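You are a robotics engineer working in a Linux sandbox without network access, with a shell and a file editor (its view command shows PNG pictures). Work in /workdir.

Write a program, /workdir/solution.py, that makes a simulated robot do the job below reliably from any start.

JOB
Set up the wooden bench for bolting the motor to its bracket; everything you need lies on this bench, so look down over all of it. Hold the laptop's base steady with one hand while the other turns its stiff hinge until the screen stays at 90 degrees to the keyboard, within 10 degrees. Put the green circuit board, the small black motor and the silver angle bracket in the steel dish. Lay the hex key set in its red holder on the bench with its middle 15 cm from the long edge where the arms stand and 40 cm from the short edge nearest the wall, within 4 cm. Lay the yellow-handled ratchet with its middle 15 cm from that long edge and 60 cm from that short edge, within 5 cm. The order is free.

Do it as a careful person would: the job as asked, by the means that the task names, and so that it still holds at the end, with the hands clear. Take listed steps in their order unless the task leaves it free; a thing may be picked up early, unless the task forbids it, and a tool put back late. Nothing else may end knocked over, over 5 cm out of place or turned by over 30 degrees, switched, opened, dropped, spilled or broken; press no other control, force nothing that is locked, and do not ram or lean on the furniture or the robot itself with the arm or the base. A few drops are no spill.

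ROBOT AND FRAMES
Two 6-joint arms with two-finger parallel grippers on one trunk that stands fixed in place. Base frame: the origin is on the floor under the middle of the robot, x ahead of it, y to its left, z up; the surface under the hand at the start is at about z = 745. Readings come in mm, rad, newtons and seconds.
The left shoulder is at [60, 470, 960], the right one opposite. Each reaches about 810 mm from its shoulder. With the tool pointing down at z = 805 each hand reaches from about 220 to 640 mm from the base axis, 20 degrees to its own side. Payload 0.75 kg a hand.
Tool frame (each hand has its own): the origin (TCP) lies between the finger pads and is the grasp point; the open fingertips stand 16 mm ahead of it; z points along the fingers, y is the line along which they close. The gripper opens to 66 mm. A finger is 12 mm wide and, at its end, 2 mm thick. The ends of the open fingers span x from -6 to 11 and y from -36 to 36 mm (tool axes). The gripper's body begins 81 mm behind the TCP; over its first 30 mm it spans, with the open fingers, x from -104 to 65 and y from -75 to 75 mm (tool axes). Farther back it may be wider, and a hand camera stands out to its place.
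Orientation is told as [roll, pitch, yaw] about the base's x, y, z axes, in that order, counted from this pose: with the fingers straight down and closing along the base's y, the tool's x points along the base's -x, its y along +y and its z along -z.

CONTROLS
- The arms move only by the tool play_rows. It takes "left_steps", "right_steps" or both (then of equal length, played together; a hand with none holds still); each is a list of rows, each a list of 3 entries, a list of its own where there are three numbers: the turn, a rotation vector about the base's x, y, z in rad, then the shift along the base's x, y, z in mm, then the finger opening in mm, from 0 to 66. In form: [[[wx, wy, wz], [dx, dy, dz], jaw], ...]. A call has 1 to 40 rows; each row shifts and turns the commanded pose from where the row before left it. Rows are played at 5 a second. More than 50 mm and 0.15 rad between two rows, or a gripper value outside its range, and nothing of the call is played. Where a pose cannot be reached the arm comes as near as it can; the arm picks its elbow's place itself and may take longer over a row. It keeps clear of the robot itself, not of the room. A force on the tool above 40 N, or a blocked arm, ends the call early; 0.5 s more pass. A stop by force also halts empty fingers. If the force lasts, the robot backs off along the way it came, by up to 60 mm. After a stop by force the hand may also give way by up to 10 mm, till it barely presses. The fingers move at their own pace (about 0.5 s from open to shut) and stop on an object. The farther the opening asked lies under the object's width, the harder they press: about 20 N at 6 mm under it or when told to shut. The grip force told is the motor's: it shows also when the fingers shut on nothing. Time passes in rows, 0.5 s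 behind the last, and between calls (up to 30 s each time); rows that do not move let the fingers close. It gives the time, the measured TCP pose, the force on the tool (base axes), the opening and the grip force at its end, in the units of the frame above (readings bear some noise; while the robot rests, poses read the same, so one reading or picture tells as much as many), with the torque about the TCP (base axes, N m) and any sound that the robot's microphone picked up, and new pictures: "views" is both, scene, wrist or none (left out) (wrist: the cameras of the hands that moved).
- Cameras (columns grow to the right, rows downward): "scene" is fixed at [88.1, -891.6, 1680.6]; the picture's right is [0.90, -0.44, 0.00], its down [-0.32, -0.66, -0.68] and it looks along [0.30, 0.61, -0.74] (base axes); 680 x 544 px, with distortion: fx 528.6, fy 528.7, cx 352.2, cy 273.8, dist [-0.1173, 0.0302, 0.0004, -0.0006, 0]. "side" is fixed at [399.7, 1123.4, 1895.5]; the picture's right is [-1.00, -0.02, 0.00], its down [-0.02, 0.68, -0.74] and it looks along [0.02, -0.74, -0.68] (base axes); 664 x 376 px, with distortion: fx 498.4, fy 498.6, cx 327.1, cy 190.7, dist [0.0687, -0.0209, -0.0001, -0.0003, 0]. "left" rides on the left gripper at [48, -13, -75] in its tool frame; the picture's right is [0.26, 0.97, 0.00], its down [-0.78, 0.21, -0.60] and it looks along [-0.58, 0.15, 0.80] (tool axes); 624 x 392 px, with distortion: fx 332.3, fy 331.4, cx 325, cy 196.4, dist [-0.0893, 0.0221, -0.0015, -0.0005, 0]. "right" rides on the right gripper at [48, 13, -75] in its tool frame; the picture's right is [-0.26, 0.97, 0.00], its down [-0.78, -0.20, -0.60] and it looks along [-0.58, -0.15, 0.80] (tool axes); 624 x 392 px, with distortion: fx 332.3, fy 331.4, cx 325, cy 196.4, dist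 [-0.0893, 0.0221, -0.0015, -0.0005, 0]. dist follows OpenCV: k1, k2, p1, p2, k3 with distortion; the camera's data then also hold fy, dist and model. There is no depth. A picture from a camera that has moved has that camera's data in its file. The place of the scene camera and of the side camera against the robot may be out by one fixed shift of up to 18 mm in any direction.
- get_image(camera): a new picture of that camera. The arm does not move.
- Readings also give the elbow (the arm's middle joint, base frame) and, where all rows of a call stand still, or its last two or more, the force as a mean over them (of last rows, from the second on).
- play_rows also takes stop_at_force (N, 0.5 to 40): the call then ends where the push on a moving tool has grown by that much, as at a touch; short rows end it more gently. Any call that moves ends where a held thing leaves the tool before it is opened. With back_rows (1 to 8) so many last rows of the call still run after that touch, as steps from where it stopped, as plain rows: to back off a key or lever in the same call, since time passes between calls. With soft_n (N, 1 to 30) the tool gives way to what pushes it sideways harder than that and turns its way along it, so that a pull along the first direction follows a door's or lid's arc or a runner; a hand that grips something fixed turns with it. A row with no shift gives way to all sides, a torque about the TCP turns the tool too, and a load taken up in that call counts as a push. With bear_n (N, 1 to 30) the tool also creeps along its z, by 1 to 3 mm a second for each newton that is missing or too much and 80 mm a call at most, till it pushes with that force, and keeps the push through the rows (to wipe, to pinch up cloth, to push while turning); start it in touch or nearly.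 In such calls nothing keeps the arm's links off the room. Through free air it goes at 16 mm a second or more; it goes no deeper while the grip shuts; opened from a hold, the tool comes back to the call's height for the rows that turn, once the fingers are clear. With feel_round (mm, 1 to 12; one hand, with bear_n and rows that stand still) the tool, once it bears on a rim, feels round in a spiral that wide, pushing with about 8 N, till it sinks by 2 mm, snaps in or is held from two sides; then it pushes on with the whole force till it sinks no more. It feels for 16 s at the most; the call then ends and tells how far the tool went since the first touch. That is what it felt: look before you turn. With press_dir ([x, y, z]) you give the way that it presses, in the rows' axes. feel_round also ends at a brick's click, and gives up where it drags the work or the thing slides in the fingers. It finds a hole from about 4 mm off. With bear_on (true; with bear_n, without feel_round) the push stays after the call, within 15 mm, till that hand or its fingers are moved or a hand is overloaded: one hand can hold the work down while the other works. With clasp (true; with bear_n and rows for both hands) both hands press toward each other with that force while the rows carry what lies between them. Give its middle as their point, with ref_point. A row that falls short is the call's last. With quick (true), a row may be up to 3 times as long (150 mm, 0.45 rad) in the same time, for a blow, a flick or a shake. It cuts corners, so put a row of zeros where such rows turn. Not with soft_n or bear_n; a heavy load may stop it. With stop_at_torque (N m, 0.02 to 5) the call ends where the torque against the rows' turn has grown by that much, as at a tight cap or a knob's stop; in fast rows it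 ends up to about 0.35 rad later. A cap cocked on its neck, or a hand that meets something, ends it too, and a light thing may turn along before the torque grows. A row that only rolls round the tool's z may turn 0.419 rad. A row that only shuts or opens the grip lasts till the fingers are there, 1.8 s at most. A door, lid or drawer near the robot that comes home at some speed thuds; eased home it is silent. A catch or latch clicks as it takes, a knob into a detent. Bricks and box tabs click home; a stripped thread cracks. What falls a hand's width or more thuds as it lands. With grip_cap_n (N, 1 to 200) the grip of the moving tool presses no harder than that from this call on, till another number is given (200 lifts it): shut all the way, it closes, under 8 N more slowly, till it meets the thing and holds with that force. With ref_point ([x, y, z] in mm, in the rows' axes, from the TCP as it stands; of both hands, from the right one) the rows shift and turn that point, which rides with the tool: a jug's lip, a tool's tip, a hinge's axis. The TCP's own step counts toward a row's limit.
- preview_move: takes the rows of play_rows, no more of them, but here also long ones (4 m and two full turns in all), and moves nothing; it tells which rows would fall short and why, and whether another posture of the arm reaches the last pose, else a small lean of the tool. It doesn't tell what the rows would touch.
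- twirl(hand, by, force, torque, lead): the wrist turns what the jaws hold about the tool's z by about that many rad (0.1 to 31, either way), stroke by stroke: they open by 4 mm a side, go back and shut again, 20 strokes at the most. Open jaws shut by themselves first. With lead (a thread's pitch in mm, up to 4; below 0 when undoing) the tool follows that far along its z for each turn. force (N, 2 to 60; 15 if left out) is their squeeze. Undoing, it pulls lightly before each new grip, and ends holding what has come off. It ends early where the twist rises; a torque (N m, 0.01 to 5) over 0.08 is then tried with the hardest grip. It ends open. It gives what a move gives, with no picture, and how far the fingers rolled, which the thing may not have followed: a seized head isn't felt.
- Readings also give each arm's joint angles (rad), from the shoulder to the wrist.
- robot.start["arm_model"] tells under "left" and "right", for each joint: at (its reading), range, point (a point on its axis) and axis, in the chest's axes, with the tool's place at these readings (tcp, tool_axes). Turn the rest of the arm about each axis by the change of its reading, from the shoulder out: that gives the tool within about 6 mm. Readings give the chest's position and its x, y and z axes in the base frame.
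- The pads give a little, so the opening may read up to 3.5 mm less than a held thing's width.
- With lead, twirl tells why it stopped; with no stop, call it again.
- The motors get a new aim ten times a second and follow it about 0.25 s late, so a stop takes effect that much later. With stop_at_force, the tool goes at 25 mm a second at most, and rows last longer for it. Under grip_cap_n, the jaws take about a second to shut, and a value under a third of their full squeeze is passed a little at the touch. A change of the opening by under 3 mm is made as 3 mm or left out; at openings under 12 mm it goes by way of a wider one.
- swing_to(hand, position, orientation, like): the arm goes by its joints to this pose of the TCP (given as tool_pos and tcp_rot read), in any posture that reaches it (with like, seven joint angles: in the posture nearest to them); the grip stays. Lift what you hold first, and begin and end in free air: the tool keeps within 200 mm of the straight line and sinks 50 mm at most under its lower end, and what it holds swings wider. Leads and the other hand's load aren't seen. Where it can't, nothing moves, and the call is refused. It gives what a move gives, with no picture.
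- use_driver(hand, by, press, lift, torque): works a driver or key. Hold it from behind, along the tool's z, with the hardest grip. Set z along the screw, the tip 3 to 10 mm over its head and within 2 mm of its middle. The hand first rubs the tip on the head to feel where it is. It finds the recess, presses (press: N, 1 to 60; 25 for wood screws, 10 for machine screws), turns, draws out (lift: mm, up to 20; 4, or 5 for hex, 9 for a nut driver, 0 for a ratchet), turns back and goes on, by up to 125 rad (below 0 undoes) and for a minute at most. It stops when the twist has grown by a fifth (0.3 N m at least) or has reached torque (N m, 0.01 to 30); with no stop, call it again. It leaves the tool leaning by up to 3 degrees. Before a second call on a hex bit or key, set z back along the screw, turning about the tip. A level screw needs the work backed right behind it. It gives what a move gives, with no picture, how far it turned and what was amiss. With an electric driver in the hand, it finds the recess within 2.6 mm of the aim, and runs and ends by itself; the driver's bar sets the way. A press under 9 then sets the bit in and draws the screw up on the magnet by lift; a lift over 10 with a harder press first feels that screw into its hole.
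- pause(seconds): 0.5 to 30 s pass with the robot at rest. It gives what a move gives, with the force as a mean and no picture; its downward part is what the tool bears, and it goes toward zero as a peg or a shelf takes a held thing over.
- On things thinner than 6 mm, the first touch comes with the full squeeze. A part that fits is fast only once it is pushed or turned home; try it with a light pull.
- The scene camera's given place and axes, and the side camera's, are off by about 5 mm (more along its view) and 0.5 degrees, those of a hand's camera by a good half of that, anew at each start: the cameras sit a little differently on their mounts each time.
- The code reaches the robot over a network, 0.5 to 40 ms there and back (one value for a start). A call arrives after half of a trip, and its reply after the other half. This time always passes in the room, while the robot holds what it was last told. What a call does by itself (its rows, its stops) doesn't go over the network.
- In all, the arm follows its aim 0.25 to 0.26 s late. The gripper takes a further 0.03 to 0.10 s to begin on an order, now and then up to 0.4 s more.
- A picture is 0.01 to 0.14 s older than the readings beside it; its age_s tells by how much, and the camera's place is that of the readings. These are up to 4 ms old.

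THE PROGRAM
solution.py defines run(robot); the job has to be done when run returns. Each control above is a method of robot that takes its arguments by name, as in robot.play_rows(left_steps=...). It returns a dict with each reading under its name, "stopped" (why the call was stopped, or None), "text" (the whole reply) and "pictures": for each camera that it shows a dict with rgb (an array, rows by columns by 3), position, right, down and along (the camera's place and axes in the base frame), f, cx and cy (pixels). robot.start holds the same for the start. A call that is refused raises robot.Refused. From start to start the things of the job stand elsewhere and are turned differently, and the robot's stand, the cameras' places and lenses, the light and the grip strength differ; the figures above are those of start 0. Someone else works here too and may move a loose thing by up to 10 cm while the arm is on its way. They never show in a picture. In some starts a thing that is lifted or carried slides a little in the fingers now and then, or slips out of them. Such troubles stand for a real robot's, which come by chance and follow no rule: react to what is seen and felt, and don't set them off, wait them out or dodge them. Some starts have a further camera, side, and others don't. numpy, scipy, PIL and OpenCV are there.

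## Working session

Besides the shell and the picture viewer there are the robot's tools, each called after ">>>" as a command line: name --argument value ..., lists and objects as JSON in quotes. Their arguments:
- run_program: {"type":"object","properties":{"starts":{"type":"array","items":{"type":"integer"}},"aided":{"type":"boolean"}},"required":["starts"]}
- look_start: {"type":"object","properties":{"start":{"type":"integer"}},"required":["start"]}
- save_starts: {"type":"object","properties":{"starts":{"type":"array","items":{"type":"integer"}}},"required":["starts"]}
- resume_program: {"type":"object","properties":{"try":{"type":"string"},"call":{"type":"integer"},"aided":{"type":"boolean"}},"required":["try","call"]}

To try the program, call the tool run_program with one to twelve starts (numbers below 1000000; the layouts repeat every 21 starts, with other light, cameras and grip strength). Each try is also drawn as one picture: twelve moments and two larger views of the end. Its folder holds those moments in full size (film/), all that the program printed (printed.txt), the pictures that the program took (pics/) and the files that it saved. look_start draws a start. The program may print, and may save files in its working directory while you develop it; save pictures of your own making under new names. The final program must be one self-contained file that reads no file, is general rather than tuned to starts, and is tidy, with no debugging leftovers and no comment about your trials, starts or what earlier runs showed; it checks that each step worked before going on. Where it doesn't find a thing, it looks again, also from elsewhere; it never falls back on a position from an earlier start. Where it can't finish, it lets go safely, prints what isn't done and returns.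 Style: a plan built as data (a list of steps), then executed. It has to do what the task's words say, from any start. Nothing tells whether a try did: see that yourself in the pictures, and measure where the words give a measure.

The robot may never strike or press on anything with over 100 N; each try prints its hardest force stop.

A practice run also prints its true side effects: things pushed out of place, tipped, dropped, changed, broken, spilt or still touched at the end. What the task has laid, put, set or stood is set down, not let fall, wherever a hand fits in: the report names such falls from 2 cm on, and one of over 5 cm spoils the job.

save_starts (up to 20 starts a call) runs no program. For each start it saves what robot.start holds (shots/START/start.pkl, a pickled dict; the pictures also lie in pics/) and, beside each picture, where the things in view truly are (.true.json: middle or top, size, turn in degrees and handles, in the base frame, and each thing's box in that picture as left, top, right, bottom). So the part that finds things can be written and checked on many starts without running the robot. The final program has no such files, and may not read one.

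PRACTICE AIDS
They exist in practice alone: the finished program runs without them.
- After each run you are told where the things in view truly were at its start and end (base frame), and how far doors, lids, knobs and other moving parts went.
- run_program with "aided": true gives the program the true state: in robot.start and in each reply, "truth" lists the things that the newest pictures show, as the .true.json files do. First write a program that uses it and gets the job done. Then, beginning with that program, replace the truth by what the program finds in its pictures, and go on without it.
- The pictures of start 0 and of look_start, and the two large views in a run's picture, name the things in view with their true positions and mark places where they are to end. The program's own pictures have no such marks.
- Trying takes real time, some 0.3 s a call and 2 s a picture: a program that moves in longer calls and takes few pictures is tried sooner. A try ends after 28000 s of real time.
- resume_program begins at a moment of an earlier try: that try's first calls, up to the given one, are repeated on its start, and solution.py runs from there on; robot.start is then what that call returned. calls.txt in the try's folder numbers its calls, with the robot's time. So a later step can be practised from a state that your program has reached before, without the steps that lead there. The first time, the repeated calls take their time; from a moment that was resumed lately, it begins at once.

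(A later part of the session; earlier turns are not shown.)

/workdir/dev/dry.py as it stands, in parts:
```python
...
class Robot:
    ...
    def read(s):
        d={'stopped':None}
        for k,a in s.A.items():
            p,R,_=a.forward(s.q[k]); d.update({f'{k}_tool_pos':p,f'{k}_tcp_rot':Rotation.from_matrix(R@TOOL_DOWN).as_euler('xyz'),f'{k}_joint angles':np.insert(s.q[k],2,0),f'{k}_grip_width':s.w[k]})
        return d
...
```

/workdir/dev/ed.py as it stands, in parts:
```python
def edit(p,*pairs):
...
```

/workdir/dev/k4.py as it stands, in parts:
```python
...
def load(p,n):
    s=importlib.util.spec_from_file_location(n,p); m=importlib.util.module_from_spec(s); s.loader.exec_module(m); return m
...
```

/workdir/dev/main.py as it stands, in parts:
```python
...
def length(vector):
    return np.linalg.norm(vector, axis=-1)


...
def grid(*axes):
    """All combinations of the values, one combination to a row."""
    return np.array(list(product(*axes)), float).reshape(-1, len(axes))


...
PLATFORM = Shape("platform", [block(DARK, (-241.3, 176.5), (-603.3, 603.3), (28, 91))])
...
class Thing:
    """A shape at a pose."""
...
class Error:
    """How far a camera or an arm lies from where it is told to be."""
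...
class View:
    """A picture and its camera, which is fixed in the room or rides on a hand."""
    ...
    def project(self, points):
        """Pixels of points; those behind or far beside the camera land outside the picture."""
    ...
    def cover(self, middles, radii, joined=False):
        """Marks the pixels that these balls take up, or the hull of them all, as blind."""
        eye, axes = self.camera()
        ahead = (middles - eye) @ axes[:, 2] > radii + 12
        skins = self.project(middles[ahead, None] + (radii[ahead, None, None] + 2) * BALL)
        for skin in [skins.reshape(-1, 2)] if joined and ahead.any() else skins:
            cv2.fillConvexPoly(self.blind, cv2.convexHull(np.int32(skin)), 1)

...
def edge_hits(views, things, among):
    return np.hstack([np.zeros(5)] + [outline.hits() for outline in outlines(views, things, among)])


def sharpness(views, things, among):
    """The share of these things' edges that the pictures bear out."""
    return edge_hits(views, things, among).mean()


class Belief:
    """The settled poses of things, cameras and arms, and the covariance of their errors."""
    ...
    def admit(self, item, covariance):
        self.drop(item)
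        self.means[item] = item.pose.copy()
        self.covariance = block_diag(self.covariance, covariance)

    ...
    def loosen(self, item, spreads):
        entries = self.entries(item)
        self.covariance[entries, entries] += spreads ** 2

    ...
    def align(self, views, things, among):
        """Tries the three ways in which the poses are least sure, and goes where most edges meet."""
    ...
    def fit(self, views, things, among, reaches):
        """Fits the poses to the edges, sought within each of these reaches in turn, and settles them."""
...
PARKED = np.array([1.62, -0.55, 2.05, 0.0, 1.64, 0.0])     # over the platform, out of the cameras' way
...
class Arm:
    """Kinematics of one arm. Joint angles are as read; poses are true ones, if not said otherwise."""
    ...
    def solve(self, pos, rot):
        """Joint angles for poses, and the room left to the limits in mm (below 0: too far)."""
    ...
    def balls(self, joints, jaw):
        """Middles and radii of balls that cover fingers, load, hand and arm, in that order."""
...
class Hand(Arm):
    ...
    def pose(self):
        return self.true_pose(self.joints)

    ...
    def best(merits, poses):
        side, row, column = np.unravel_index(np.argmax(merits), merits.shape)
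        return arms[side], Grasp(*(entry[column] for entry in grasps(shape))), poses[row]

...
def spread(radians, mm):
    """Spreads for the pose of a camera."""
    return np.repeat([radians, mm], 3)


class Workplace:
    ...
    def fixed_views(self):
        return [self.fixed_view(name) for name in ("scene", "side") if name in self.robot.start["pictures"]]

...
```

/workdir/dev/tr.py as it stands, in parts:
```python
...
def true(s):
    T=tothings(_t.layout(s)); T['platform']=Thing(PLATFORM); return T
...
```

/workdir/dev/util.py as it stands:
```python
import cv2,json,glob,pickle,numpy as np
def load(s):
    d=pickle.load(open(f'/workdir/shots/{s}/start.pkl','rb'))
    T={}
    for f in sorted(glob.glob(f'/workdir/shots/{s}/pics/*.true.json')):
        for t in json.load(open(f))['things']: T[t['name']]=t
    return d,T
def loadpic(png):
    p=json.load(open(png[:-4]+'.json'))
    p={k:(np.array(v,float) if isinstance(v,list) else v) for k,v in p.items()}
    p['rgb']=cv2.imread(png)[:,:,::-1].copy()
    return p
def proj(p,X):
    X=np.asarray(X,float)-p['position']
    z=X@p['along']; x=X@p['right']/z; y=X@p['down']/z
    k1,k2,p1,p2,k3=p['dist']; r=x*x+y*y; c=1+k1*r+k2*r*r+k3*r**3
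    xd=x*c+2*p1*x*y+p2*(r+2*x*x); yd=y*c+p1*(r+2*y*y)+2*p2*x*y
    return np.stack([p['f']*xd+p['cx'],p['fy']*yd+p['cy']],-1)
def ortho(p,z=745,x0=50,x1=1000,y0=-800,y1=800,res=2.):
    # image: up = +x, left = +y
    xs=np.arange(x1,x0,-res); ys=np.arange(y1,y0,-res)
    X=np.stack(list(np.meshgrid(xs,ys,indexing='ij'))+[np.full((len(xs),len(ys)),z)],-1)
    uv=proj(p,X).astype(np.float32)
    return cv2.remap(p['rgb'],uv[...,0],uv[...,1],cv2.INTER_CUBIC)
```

```bash
cd /workdir; cat src/c_view.py; cat dev/ed.py; cat dev/build.sh; cat dev/env.sh
```

```text
# ------------------------------------------------------------------ fitting shapes to pictures

PLAIN_WOOD = np.array([5.05, 0.19, -0.4])       # the bench's lightness and hues in white light
MODEL_ERROR = 1.2                               # mm by which the shapes differ from the things
BALL = np.array([way / length(way) for way in grid(*[(-1, 0, 1)] * 3) if way.any()])
# The outline of an open finger's end as the hand's camera sees it: corners, and the way inward.
FINGER_OUTLINE = np.array([(13.5, 60.5, -22, -1, 0, 0), (8.7, 33, 16, -1, 1, 0),
                           (-1.8, 33, 16, 0, 1, 0), (-14.7, 36.2, -22, 0, 1, 0)])
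MOUNT_SHIFTS = grid(np.linspace(-7, 7, 25), np.linspace(-7, 7, 25), np.linspace(-11, 11, 21))
GLARE = 5.4                                     # from this lightness on, its hues are washed out


def ramp(value, low, high):
    return ((value - low) / (high - low)).clip(0, 1)


def blur(image, sigma):
    return cv2.GaussianBlur(np.float32(image), (0, 0), sigma)


def above_mean(image, weights, sigma):
    """How far each pixel lies above the weighted mean of its surroundings."""
    sums, total = (cv2.blur(cv2.blur(np.float32(one), (5 * sigma // 2,) * 2), (5 * sigma // 2,) * 2)
                   for one in (image * weights, weights))
    return image - sums / (total + 1e-3)


class Error:
    """How far a camera or an arm lies from where it is told to be."""

    def __init__(self, size):
        self.pose = np.zeros(size)


class View:
    """A picture and its camera, which is fixed in the room or rides on a hand."""

    def __init__(self, picture, mount, hand=None):
        self.picture, self.mount, self.fault = picture, mount, hand and hand.fault
        eye = np.array(picture["position"], float)
        origin, axes = hand.read_pose if hand else (eye, np.eye(3))
        self.eye = (eye - origin) @ axes
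        self.axes = axes.T @ np.array([picture["right"], picture["down"], picture["along"]], float).T
        self.carrier = partial(hand.true_pose, hand.joints) if hand else lambda: (origin, axes)
        self.blind = np.zeros(picture["rgb"].shape[:2], np.uint8)     # where the robot shows

    def camera(self):
        origin, axes = self.carrier()
        return origin + axes @ (self.eye + self.mount.pose[3:]), axes @ turn(self.mount.pose[:3]) @ self.axes

    def project(self, points):
        """Pixels of points; those behind or far beside the camera land outside the picture."""
        eye, axes = self.camera()
        local = (points - eye) @ axes
        flat = local[..., :2] / np.maximum(local[..., 2:], 0.3 * length(local)[..., None])
        x, y = flat[..., 0], flat[..., 1]
        square = np.minimum(x * x + y * y, 1.6)
        k1, k2, p1, p2, k3 = self.picture["dist"]
        gain = 1 + square * (k1 + square * (k2 + square * k3))
        right = x * gain + 2 * p1 * x * y + p2 * (square + 2 * x * x)
        down = y * gain + 2 * p2 * x * y + p1 * (square + 2 * y * y)
        return np.stack([self.picture["cx"] + self.picture["f"] * right,
                         self.picture["cy"] + self.picture["fy"] * down], -1)

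    @staticmethod
    def sample(image, pixels, outside=0):
        pixels = np.float32(pixels).reshape(len(pixels), -1, 2)
        return cv2.remap(image, pixels, None, cv2.INTER_LINEAR, borderValue=(outside,) * 4)

    def shows(self, pixels):
        return self.sample(self.blind, pixels, 1).reshape(pixels.shape[:-1]) == 0

    def cover(self, middles, radii, joined=False):
        """Marks the pixels that these balls take up, or the hull of them all, as blind."""
        eye, axes = self.camera()
        ahead = (middles - eye) @ axes[:, 2] > radii + 12
        skins = self.project(middles[ahead, None] + (radii[ahead, None, None] + 2) * BALL)
        for skin in [skins.reshape(-1, 2)] if joined and ahead.any() else skins:
            cv2.fillConvexPoly(self.blind, cv2.convexHull(np.int32(skin)), 1)

    @cached_property
    def tones(self):
        return blur(np.sqrt(np.float32(self.picture["rgb"])), 0.8)

    @cached_property
    def evidence(self):
        """For each colour, how much each pixel speaks for it (1) or against it (-1)."""
        rgb = blur(self.picture["rgb"], 0.7)
        r, g, b = np.log(rgb + 10).transpose(2, 0, 1)
        hues = np.dstack([(r + g + b) / 3, r - g, b - (r + g) / 2])
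        pixels = self.project(grid(np.arange(230, 760, 12), np.arange(-480, 480, 12), [BENCH_Z]))
        top = self.sample(hues, pixels)[self.shows(pixels), 0]
        top = top[(top[:, 2] < -0.17) | (top[:, 0] > GLARE)]
        wood = PLAIN_WOOD
        if len(top) > 10:
            top = top[top[:, 0] >= np.percentile(top[:, 0], 90) - 0.8]
            wood = np.median(top[top[:, 2] <= np.percentile(top[:, 2], 75)], 0)
            if wood[0] > GLARE:
                wood = np.r_[wood[0] + 0.1, PLAIN_WOOD[1:]]
        light, redder, bluer = np.float32(hues - wood).transpose(2, 0, 1)
        lit = ramp(light, -0.9, -0.5) * (1 - self.blind)
        glare = ramp(rgb[..., 0], 243, 252) * ramp(-above_mean(rgb[..., 2], lit, 60), -60, -35)
        pale = (bluer - redder) / 0.59          # 0 on wood, 1 on anything grey
        green = ramp(-redder - 0.3 * bluer.clip(0), 0.16, 0.4)
        red = ramp(redder, 0.15, 0.35)
        yellow = ramp(-bluer - 1.6 * redder, 0.1, 0.22) * (1 - green)
        grey = np.maximum(ramp(pale, 0.35, 0.7) * (1 - glare), ramp(-light, 0.9, 1.4))
        foreign = np.max([grey, green, red, yellow * (1 - glare)], 0)
        grey = grey * (1 - green) * (1 - red)
        grain = cv2.erode(blur(np.abs(blur(r - b, 1.2) - blur(r - b, 5)), 4), np.ones((13, 13)))
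        woody = lit * ((ramp(grain, 0.005, 0.014) - 0.5) * ramp(-rgb[..., 2], -250, -235)
                       + (above_mean(r - b, lit, 18) / 0.06).clip(-1.5, 1.5))
        dark, metal = 2 * grey * ramp(-light, 0.1, 0.6) - 1, 2 * grey - 1 + glare
        dusky = np.maximum(dark, 2 * ramp(-light, 0.55, 0.95) - 1)
        dimmed = ramp(-above_mean(light, 1 - grey, 10), 0.02, 0.25)
        return {WOOD: woody, FLOOR: -woody, BARE: -0.6 * foreign, MIXED: 1.3 * foreign - 0.3,
                DARK: dark, DUSKY: dusky, METAL: metal, GLOSSY: np.maximum(dark, 0.7 * metal),
                MIRROR: np.maximum(0.7 * metal, 1.1 * dimmed - 0.5),
                GREEN: green + foreign - 1, RED: red + foreign - 1,
                YELLOW: np.maximum(yellow + foreign - 1, -0.3),
                BLUE: np.maximum(ramp(bluer, 0.5, 0.7) + foreign - 1, 0.5 * dusky),
                WHITE: 2 * ramp(light, -0.3, 0.1) * np.maximum(grey, glare) - 1}


class Outline:
    """The edges of one thing that one view should show, and where the picture has them."""

    def __init__(self, view, thing, things):
        self.view, self.thing = view, thing
        eye, _ = view.camera()
        pieces = []
        for part in thing.shape.parts:
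            origin, axes = thing.frame_of(part)
            spacing = max(5 * length(eye - origin) / view.picture["f"], np.ptp(part.corners) / 45)
            points, along = part.edge_points(spacing, part.edges_seen((eye - origin) @ axes))
            pieces.append(np.c_[points, along, np.full(len(points), part.on_lid)])
        self.marks = np.vstack(pieces)
        self.marks = self.marks[view.shows(view.project(self.world()))] if len(self.marks) else self.marks
        points = self.world()
        free = np.all([other.met(points, eye, -0.3).min(0) > 1 for other in things], 0)
        self.marks = self.marks[free]
        self.pixels = view.project(points[free])
        self.blur = MODEL_ERROR * view.picture["f"] / length(points[free] - eye)
        self.weights = 1 / (1 + self.blur ** 2) / max(1, free.sum() / 12)     # neighbouring marks err alike
        along = view.project(self.world(0.5)) - self.pixels
        self.across = along[:, ::-1] * [1, -1] / (length(along)[:, None] + 1e-9)

    def world(self, ahead=0.0):
        local, pose = self.marks[:, :3] + ahead * self.marks[:, 3:6], self.thing.pose
        (origin, axes), (hinge, lid) = frame(pose), lid_frame(pose, pose[LID])
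        return np.where(self.marks[:, 6:] > 0, hinge + local @ lid.T, origin + local @ axes.T)

    def slopes(self, items):
        """How the marks' pixels move with each entry (first axis) of these items' poses."""
        slopes = []
        for item in items:
            pose = item.pose
            for item.pose in pose + 1e-4 * np.eye(len(pose)):
                bears = item in (self.thing, self.view.mount, self.view.fault)
                slopes.append(self.view.project(self.world()) if bears else self.pixels)
            item.pose = pose
        return 1e4 * (np.array(slopes) - self.pixels)

    def match(self, reach):
        """How far across each mark the strongest near edge lies, and how clear that edge is."""
        steps = np.arange(-reach - 1, reach + 1.1, 0.5)
        pixels = self.pixels[:, None] + steps[:, None] * self.across[:, None]
        tones, shown = self.view.sample(self.view.tones, pixels), self.view.shows(pixels)
        rise = length(tones[:, 4:] - tones[:, :-4]) * (shown[:, 4:] & shown[:, :-4])
        peak = rise[:, 1:-1] * (rise[:, 1:-1] >= np.maximum(rise[:, 2:], rise[:, :-2]))
        best = (np.sqrt(peak) * np.exp(-0.7 * (steps[3:-3] / reach) ** 2)).argmax(1)
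        rows = np.arange(len(best))
        before, top, after = (rise[rows, best + k] for k in range(3))
        between = (0.25 * (before - after) / np.minimum(before - 2 * top + after, -1e-3)).clip(-0.25, 0.25)
        return steps[best + 3] + between, ((peak[rows, best] - 0.5) / 1.5).clip(0, 1)

    def hits(self):
        """For each mark, how surely the picture has an edge just there."""
        misses, trust = self.match(3)
        return trust * (np.abs(misses) < 1.5)


def outlines(views, things, among):
    every = [Outline(view, thing, among) for view in views for thing in things]
    return [outline for outline in every if len(outline.marks)]


def edge_hits(views, things, among):
    return np.hstack([np.zeros(5)] + [outline.hits() for outline in outlines(views, things, among)])


def sharpness(views, things, among):
    """The share of these things' edges that the pictures bear out."""
    return edge_hits(views, things, among).mean()


class Belief:
    """The settled poses of things, cameras and arms, and the covariance of their errors."""

    def __init__(self, spreads):
        self.means, self.covariance = {}, np.zeros((0, 0))
        for item, spread in spreads.items():
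            self.admit(item, np.diag(spread ** 2))

    def fork(self):
        twin = Belief({})
        twin.means, twin.covariance = dict(self.means), self.covariance.copy()
        return twin

    def entries(self, item):
        return np.array([one is item for one in self.means for _ in one.pose], bool)

    def admit(self, item, covariance):
        self.drop(item)
        self.means[item] = item.pose.copy()
        self.covariance = block_diag(self.covariance, covariance)

    def drop(self, item):
        keep = ~self.entries(item)
        self.covariance = self.covariance[keep][:, keep]
        self.means.pop(item, None)

    def loosen(self, item, spreads):
        entries = self.entries(item)
        self.covariance[entries, entries] += spreads ** 2

    @property
    def root(self):
        return np.linalg.cholesky(self.covariance + 1e-10 * np.eye(len(self.covariance)))

    @property
    def offsets(self):
        """How far the poses are just now from the settled ones."""
        return np.hstack([item.pose - mean for item, mean in self.means.items()])

    def move_to(self, offsets):
        for item, mean in self.means.items():
            item.pose = mean + offsets[self.entries(item)]

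    def revert(self):
        self.move_to(0 * self.offsets)

    def align(self, views, things, among):
        """Tries the three ways in which the poses are least sure, and goes where most edges meet."""
        seen = outlines(views, things, among)
        if sum(len(outline.marks) for outline in seen) < 10:
            return
        slopes = [np.tensordot(self.root.T, outline.slopes(self.means), 1) for outline in seen]
        across = np.hstack([(slope * outline.across).sum(2) for slope, outline in zip(slopes, seen)])
        ways, sizes, _ = np.linalg.svd(across / np.sqrt(across.shape[1]), full_matrices=False)
        shares = grid(*[np.linspace(-2.6, 2.6, 2 * min(int(size / 1.6) + 1, 13) + 1) for size in sizes[:3]])
        shares = shares[length(shares) < 3]
        strength = np.full(len(shares), 1e-3)
        for slope, outline in zip(slopes, seen):
            view, soft = outline.view, blur(outline.view.tones, 1.5)
            pixels = np.float32(outline.pixels + np.tensordot(shares, np.tensordot(ways[:, :3].T, slope, 1), 1))
            one, other = (pixels + np.float32(side * outline.across) for side in (2.5, -2.5))
            rise = length(view.sample(soft, one) - view.sample(soft, other))
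            strength += (rise.clip(max=4) * (view.shows(one) & view.shows(other))).sum(1)
        best = shares[(strength * (1 - 0.015 * length(shares) ** 2)).argmax()]
        self.move_to(self.offsets + self.root @ ways[:, :3] @ best)

    def fit(self, views, things, among, reaches):
        """Fits the poses to the edges, sought within each of these reaches in turn, and settles them."""
        root = self.root
        information = unit = np.eye(len(root))
        for reach in reaches:
            seen = outlines(views, things, among)
            if not seen:
                break
            misses, trust = np.hstack([outline.match(np.hypot(reach, outline.blur.mean())) for outline in seen])
            stray = np.hypot(reach / 4, np.hstack([outline.blur for outline in seen]) / 2)
            slopes = np.hstack([(outline.slopes(self.means) * outline.across).sum(2) for outline in seen])
            slopes = slopes.T @ root
            weights = trust = trust * np.hstack([outline.weights for outline in seen])
            gone = np.linalg.solve(root, self.offsets)
            for _ in range(5):
                information = slopes.T * weights @ slopes + unit
                step = np.linalg.solve(information, slopes.T * weights @ misses - gone)
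                weights = trust / (1 + ((misses - slopes @ step) / stray) ** 2)
            self.move_to(root @ (gone + step))
        self.means = {item: item.pose.copy() for item in self.means}
        self.covariance = root @ np.linalg.solve(information, root.T)


def finger_contrast(view):
    """For each of the MOUNT_SHIFTS, how clearly the open fingers stand out where they should."""
    origin, axes = view.carrier()
    marks = np.vstack([np.linspace(a, b, 10) for a, b in zip(FINGER_OUTLINE, FINGER_OUTLINE[1:])])
    marks = np.vstack([marks, marks * [1, -1, 1, 1, -1, 1]])
    moved = marks[:, :3] - (MOUNT_SHIFTS - view.mount.pose[3:])[:, None]
    sides = (view.project(origin + (moved + depth * marks[:, 3:]) @ axes.T) for depth in (0.5, -0.5))
    inside, outside = (view.sample(view.tones.mean(2), pixels) for pixels in sides)
    return (outside - inside).clip(0, 3).mean(1)


def plan_points(low, counts, step):
    x, y = np.meshgrid(*(low[k] + step * np.arange(counts[k]) for k in (0, 1)), indexing="ij")
    return np.dstack([x, y, np.full(x.shape, BENCH_Z)])


def scores(view, candidates, known, step, shifts):
    """How well candidates (first axis), moved by up to `shifts` steps, suit the colours."""
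    eye, _ = view.camera()
    shape, middle = candidates[0].shape, candidates[0].pose[:2]
    corners = np.vstack([origin + part.corners @ axes.T for one in candidates for part in shape.parts
                         for origin, axes in [one.frame_of(part)]])
    flat = (eye + (corners - eye) * (eye[2] - BENCH_Z) / (eye[2] - corners[:, 2:]).clip(60))[:, :2]
    flat = flat.clip(middle - 650, middle + 650)
    low = flat.min(0) - 5 * step
    counts = (np.ptp(flat, axis=0) / step).astype(int) + 11
    points = plan_points(low, counts, step).reshape(-1, 3)
    window = plan_points(low - shifts * step, counts + 2 * shifts, step)
    pixels = view.project(window)
    shown = view.shows(pixels)
    for other in known:
        covered = np.isfinite(other.met(window[shown], eye, 2.5).min(0))
        shown[shown] = (covered | (shape is LAPTOP)) if other.shape is BENCH else ~covered
    around = FLOOR if shape is BENCH else BARE
    colours = np.array([part.colour for part in shape.parts])
    maps = {colour: view.sample(view.evidence[colour], pixels) * shown for colour in {*colours, around}}
    fits, areas = [], []
    for one in candidates:
        met = one.met(points, eye)
        body = np.isfinite(met.min(0)).reshape(counts)
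        painted = np.where(body, colours[met.argmin(0)].reshape(counts), -1)
        painted[(cv2.dilate(np.uint8(body), np.ones((7, 7))) > 0) & ~body] = around
        areas.append(body.sum() + 1)
        fits.append(sum(cv2.matchTemplate(image, np.float32(painted == colour), cv2.TM_CCORR)
                        for colour, image in maps.items()))
    return np.array(fits) / np.mean(areas)


def search(views, shape, poses, known, step, reach, count=1):
    """The things (with their fit) that suit the colours best, within reach of these poses."""
    candidates = [Thing(shape, pose) for pose in poses]
    shifts = (np.broadcast_to(reach, 2) / step).astype(int)
    fits, found = sum(scores(view, candidates, known, step, shifts) for view in views), []
    for _ in range(count):
        k, i, j = np.unravel_index(fits.argmax(), fits.shape)
        found.append((fits[k, i, j], Thing(shape, poses[k] + np.r_[step * ([i, j] - shifts), 0, 0, 0])))
        apart = int(40 / step)
        fits[:, max(i - apart, 0):i + apart, max(j - apart, 0):j + apart] = -9
    return found


def varied(pose, yaws, lids=(0,)):
    return pose + grid([0], [0], [0], rad(yaws), rad(lids))


def leeway(shape, mm):
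    """Spreads for the pose of a thing that stands on the bench, known to about so many mm."""
    return mm * np.array([1, 1, 0, 0.01 * (shape is not DISH), 0.015 * (shape is LAPTOP)])


# The size of a cell, and the turns and lid angles that a first search tries.
SEARCHES = {BENCH.name: (12, range(-60, 61, 4), [0]),
            LAPTOP.name: (11, range(0, 360, 10), [55, 90, 120]),
            DISH.name: (5, [0], [0]),
            RATCHET.name: (4, range(0, 360, 10), [0])}


def locate(views, shape, middle, reach, known):
    """The best matches (fit, thing), in their order, for a shape within reach of (x, y, lift)."""
    step, yaws, lids = SEARCHES.get(shape.name, (3.5, range(0, shape.period, 15), [0]))
    rough = search(views, shape, varied(np.r_[middle, 0, 0], yaws, lids), known, step, reach, 4)
    turns = np.linspace(-0.8, 0.8, 7) * np.ptp(yaws[:2]) if len(yaws) > 1 else [0]
    tilts = np.arange(-15, 16, 7.5) if shape is LAPTOP else [0]
    return sorted((search(views, shape, varied(thing.pose, turns, tilts), known, 0.55 * step, 5 * step)[0]
                   for fit, thing in rough if fit >= min(rough[0][0], 0.5 * rough[0][0])),
                  key=itemgetter(0), reverse=True)


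def likeliest(views, shape, poses, known):
    """The thing at the pose that suits colours and edges best; in doubt, one near the first."""
    candidates, step = [Thing(shape, pose) for pose in poses], 6 if shape is LAPTOP else 3
    merit = sum(scores(view, candidates, known, step, np.zeros(2, int))[:, 0, 0] for view in views)
    merit += [0.003 * (edge_hits(views, [one], known + [one]) - 0.4).sum() for one in candidates]
    return candidates[(merit + 0.03 * (np.abs(poses - poses[0]) < leeway(shape, 5) + 1e-6).sum(1)).argmax()]


def credit(views, fit, thing, known):
    """A match's merit by colours and edges together; it cannot lie where something else does."""
    clash = thing.gap_to([one for other in known if other.shape is not BENCH for one in other.solids()]) < 1
    return fit + sum(0.7 * sharpness([view], [thing], known + [thing]) - 0.3 * clash for view in views)


def recognise(view, expected, reach, known):
    """The best match (merit, thing) in a close picture; in doubt, one where the thing was expected."""
    shape, (eye, _) = expected.shape, view.camera()
    matches = locate([view], shape, expected.pose[:3], reach, known)[:1]
    flips = range(0, shape.period, 90 if shape is BRACKET else 180)[1:]
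    turns = [0] if shape is DISH else range(-18, 19, 6)
    for pose in [*varied(matches[0][1].pose, flips), expected.pose]:
        matches += search([view], shape, varied(pose, turns), known, 2, 20)
    matches += search([view], shape, [expected.pose], known, 2, 0)
    merits = []
    for fit, thing in matches:
        floating = Belief({thing: leeway(shape, 8) + 5 * np.eye(5)[LIFT]})
        floating.fit([view], [thing], known + [thing], (9, 6, 4, 3))
        edges = sharpness([view], [thing], known + [thing])
        merit = min(fit + 0.7 * edges, (fit + 0.7 * edges) * ramp(edges, 0.15, 0.3))
        ray = frame(thing.pose)[0] - eye
        thing.pose[:3] += ray * (expected.pose[LIFT] - thing.pose[LIFT]) / ray[2]
        thing.pose[LIFT] = expected.pose[LIFT]
        merits.append((merit + 0.3 * ramp(-length(thing.pose[:2] - expected.pose[:2]), -60, -5), thing))
    return max(merits, key=itemgetter(0))


def edit(p,*pairs):
    p='/workdir/src/'+p+'.py'; s=open(p).read()
    for a,b in pairs:
        if isinstance(a,tuple):
            i=s.index(a[0]); j=s.index(a[1],i) if a[1] else len(s); s=s[:i]+b+s[j:]
        else:
            assert a in s,a; s=s.replace(a,b)
    open(p,'w').write(s)
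#!/bin/sh
cd /workdir; cat src/[a-z]_*.py > dev/main.py
export OMP_NUM_THREADS=1 OPENBLAS_NUM_THREADS=1 MALLOC_TRIM_THRESHOLD_=2000000000 MALLOC_MMAP_THRESHOLD_=2000000000
```

```bash
cd /workdir; cat dev/pfa.txt dev/pfb.txt | awk '{for(i=4;i<=7;i++){s[i]+=$i; if($i>8)b[i]++}; n++} END{for(i=4;i<=7;i++)print i, s[i]/n, b[i]}'; cat dev/pfa.txt dev/pfb.txt | awk '$4>8||$5>8||$6>8'
```

```text
4 3.27975 12
5 2.64421 10
6 2.43802 7
7 2.59215 9
023_start208 side 0.55 10.0 11.2 11.7 11.7
025_start237 scene 0.59 8.8 3.7 4.5 4.5
026_start269 side 0.71 9.2 8.0 8.9 8.9
027_start283 side 0.80 7.9 9.4 7.9 7.9
028_start288 side 0.66 49.3 47.6 47.6 47.6
032_start500010 side 0.62 42.9 41.0 41.0 41.0
035_start333 scene 0.74 20.9 2.1 1.4 1.4
026_start274 scene 0.74 8.1 8.1 6.6 6.6
027_start290 side 0.73 18.1 12.6 11.0 11.0
031_start307 scene 0.71 9.3 9.3 2.5 2.5
031_start309 side 0.69 7.2 9.6 9.6 9.6
032_start500007 side 0.76 17.6 17.6 17.6 17.6
032_start500009 side 0.63 13.5 13.8 7.7 14.4
036_start342 scene 0.74 36.2 3.0 2.7 30.3
```

```bash
cd /workdir/dev; . ./env.sh; python - <<'EOF'
from ed import edit
edit('g_world',
(('    def fixed_view(self, name):','    def fixed_views(self):'),
'''    def fit_mount(self, view, guess):
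        """A fixed camera's pose (with its merit), fitted to the platform from this far along it."""
        mount, platform = view.mount, [self[PLATFORM]]
        mount.pose = np.zeros(6)
        belief = Belief({mount: spread(0.008, 10)})
        mount.pose[4] = guess
        Belief({mount: spread(0.01, 0)}).align([view], platform, platform)
        belief.fit([view], platform, platform, (8, 6, 4, 3))
        return (edge_hits([view], platform, platform) - 0.3).sum() - 3 * (guess != 0), mount.pose

    def fixed_view(self, name):
        """A picture of a fixed camera, whose place is set right by the robot's own platform."""
        mount = self.mounts.get(name, Error(6))
        view = self.covered(View(self.robot.get_image(camera=name)["pictures"][name], mount))
        if name not in self.mounts:
            _, mount.pose = max((self.fit_mount(view, guess) for guess in (0, -22, 22)), key=itemgetter(0))
            self.mounts[name] = mount
            self.belief.admit(mount, np.diag(spread(0.004, 4) ** 2))
        self.belief.loosen(mount, spread(0.0005, 0.5))
        return view

'''))
EOF
cd ..; sh dev/build.sh; awk 'length>112' dev/main.py | wc -l; cat > dev/pf2.py <<'EOF'
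from tr import *
import main,re,json
class R:
    def __init__(s,p): s.p=p
    def get_image(s,camera): return {"pictures":{camera:s.p}}
class W(Workplace):
    def __init__(s,p):
        s.robot=R(p); s.things={PLATFORM.name:Thing(PLATFORM)}; s.mounts={}; s.belief=Belief({})
    def covered(s,v):
        for sd in('left','right'):
            m,r=Arm(sd).balls(PARKED,66); v.cover(m,r+6)
        return v
pts=grid([300,500,700],[-400,0,300],[745])
def hit(v,px):
    q=pts.copy()
    for _ in range(4):
        J=np.stack([v.project(q+e)-v.project(q) for e in np.eye(3)[:2]],-1); q[:,:2]+=np.linalg.solve(J,(px-v.project(q))[...,None])[...,0]
    return (q-pts)[:,:2].mean(0)
import time
for d in ['036_start342','035_start333','025_start237','036_start340','036_start341','036_start416']:
    d='../runs/'+d; s=int(d.split('start')[1]); T=true(s%21); A=list(T.values()); big=[T[k] for k in('platform','bench','laptop','dish')]
    for c in('scene','side'):
        f=[f for f in sorted(glob.glob(f'{d}/pics/*_{c}.png')) if not f.split('/')[-1].startswith('000')][0]
        t=time.time(); w=W(dict(json.load(open(f[:-4]+'.json')),rgb=cv2.imread(f)[:,:,::-1].copy())); v=w.fixed_view(c); t=time.time()-t
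        a=v.mount.pose.copy(); best=[]
        for m in(a,0*a):
            v.mount.pose=m.copy(); Belief({v.mount:spread(.008,0)}).align([v],big,A); Belief({v.mount:spread(.008,10)}).fit([v],big,A,(8,6,4,3)); best.append((sharpness([v],big,A),v.mount.pose.copy()))
        sh,v.mount.pose=max(best,key=lambda x:x[0]); px=v.project(pts); v.mount.pose=a
        print(d,c,round(sh,2),length(hit(v,px)).round(1),round(t,2))
EOF
cd dev; python pf2.py
```

```text
0
../runs/036_start342 scene 0.74 3.0 0.1
../runs/036_start342 side 0.6 1.6 0.07
../runs/035_start333 scene 0.74 2.1 0.08Traceback (most recent call last):
  File "/workdir/dev/pf2.py", line 23, in <module>
    f=[f for f in sorted(glob.glob(f'{d}/pics/*_{c}.png')) if not f.split('/')[-1].startswith('000')][0]
      ~~~~~~~~~~~~~~~~~~~~~~~~~~~~~~~~~~~~~~~~~~~~~~~~~~~~~~~~~~~~~~~~~~~~~~~~~~~~~~~~~~~~~~~~~~~~~~~^^^
IndexError: list index out of range
```

```bash
cd /workdir/dev; . ./env.sh; sed -i "s/^    for c in('scene','side'):/    for c in('scene','side')[:1+('333' not in d)]:/" pf2.py; python pf2.py; cd ..; cp dev/main.py dev/solution_037.py; cp dev/main.py solution.py; python -c "import ast;ast.parse(open('solution.py').read())"
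```

```text
../runs/036_start342 scene 0.74 3.0 0.14
../runs/036_start342 side 0.6 1.6 0.07
../runs/035_start333 scene 0.74 2.1 0.08
../runs/025_start237 scene 0.59 3.8 0.08
Traceback (most recent call last):
  File "/workdir/dev/pf2.py", line 23, in <module>
    f=[f for f in sorted(glob.glob(f'{d}/pics/*_{c}.png')) if not f.split('/')[-1].startswith('000')][0]
      ~~~~~~~~~~~~~~~~~~~~~~~~~~~~~~~~~~~~~~~~~~~~~~~~~~~~~~~~~~~~~~~~~~~~~~~~~~~~~~~~~~~~~~~~~~~~~~~^^^
IndexError: list index out of range
```

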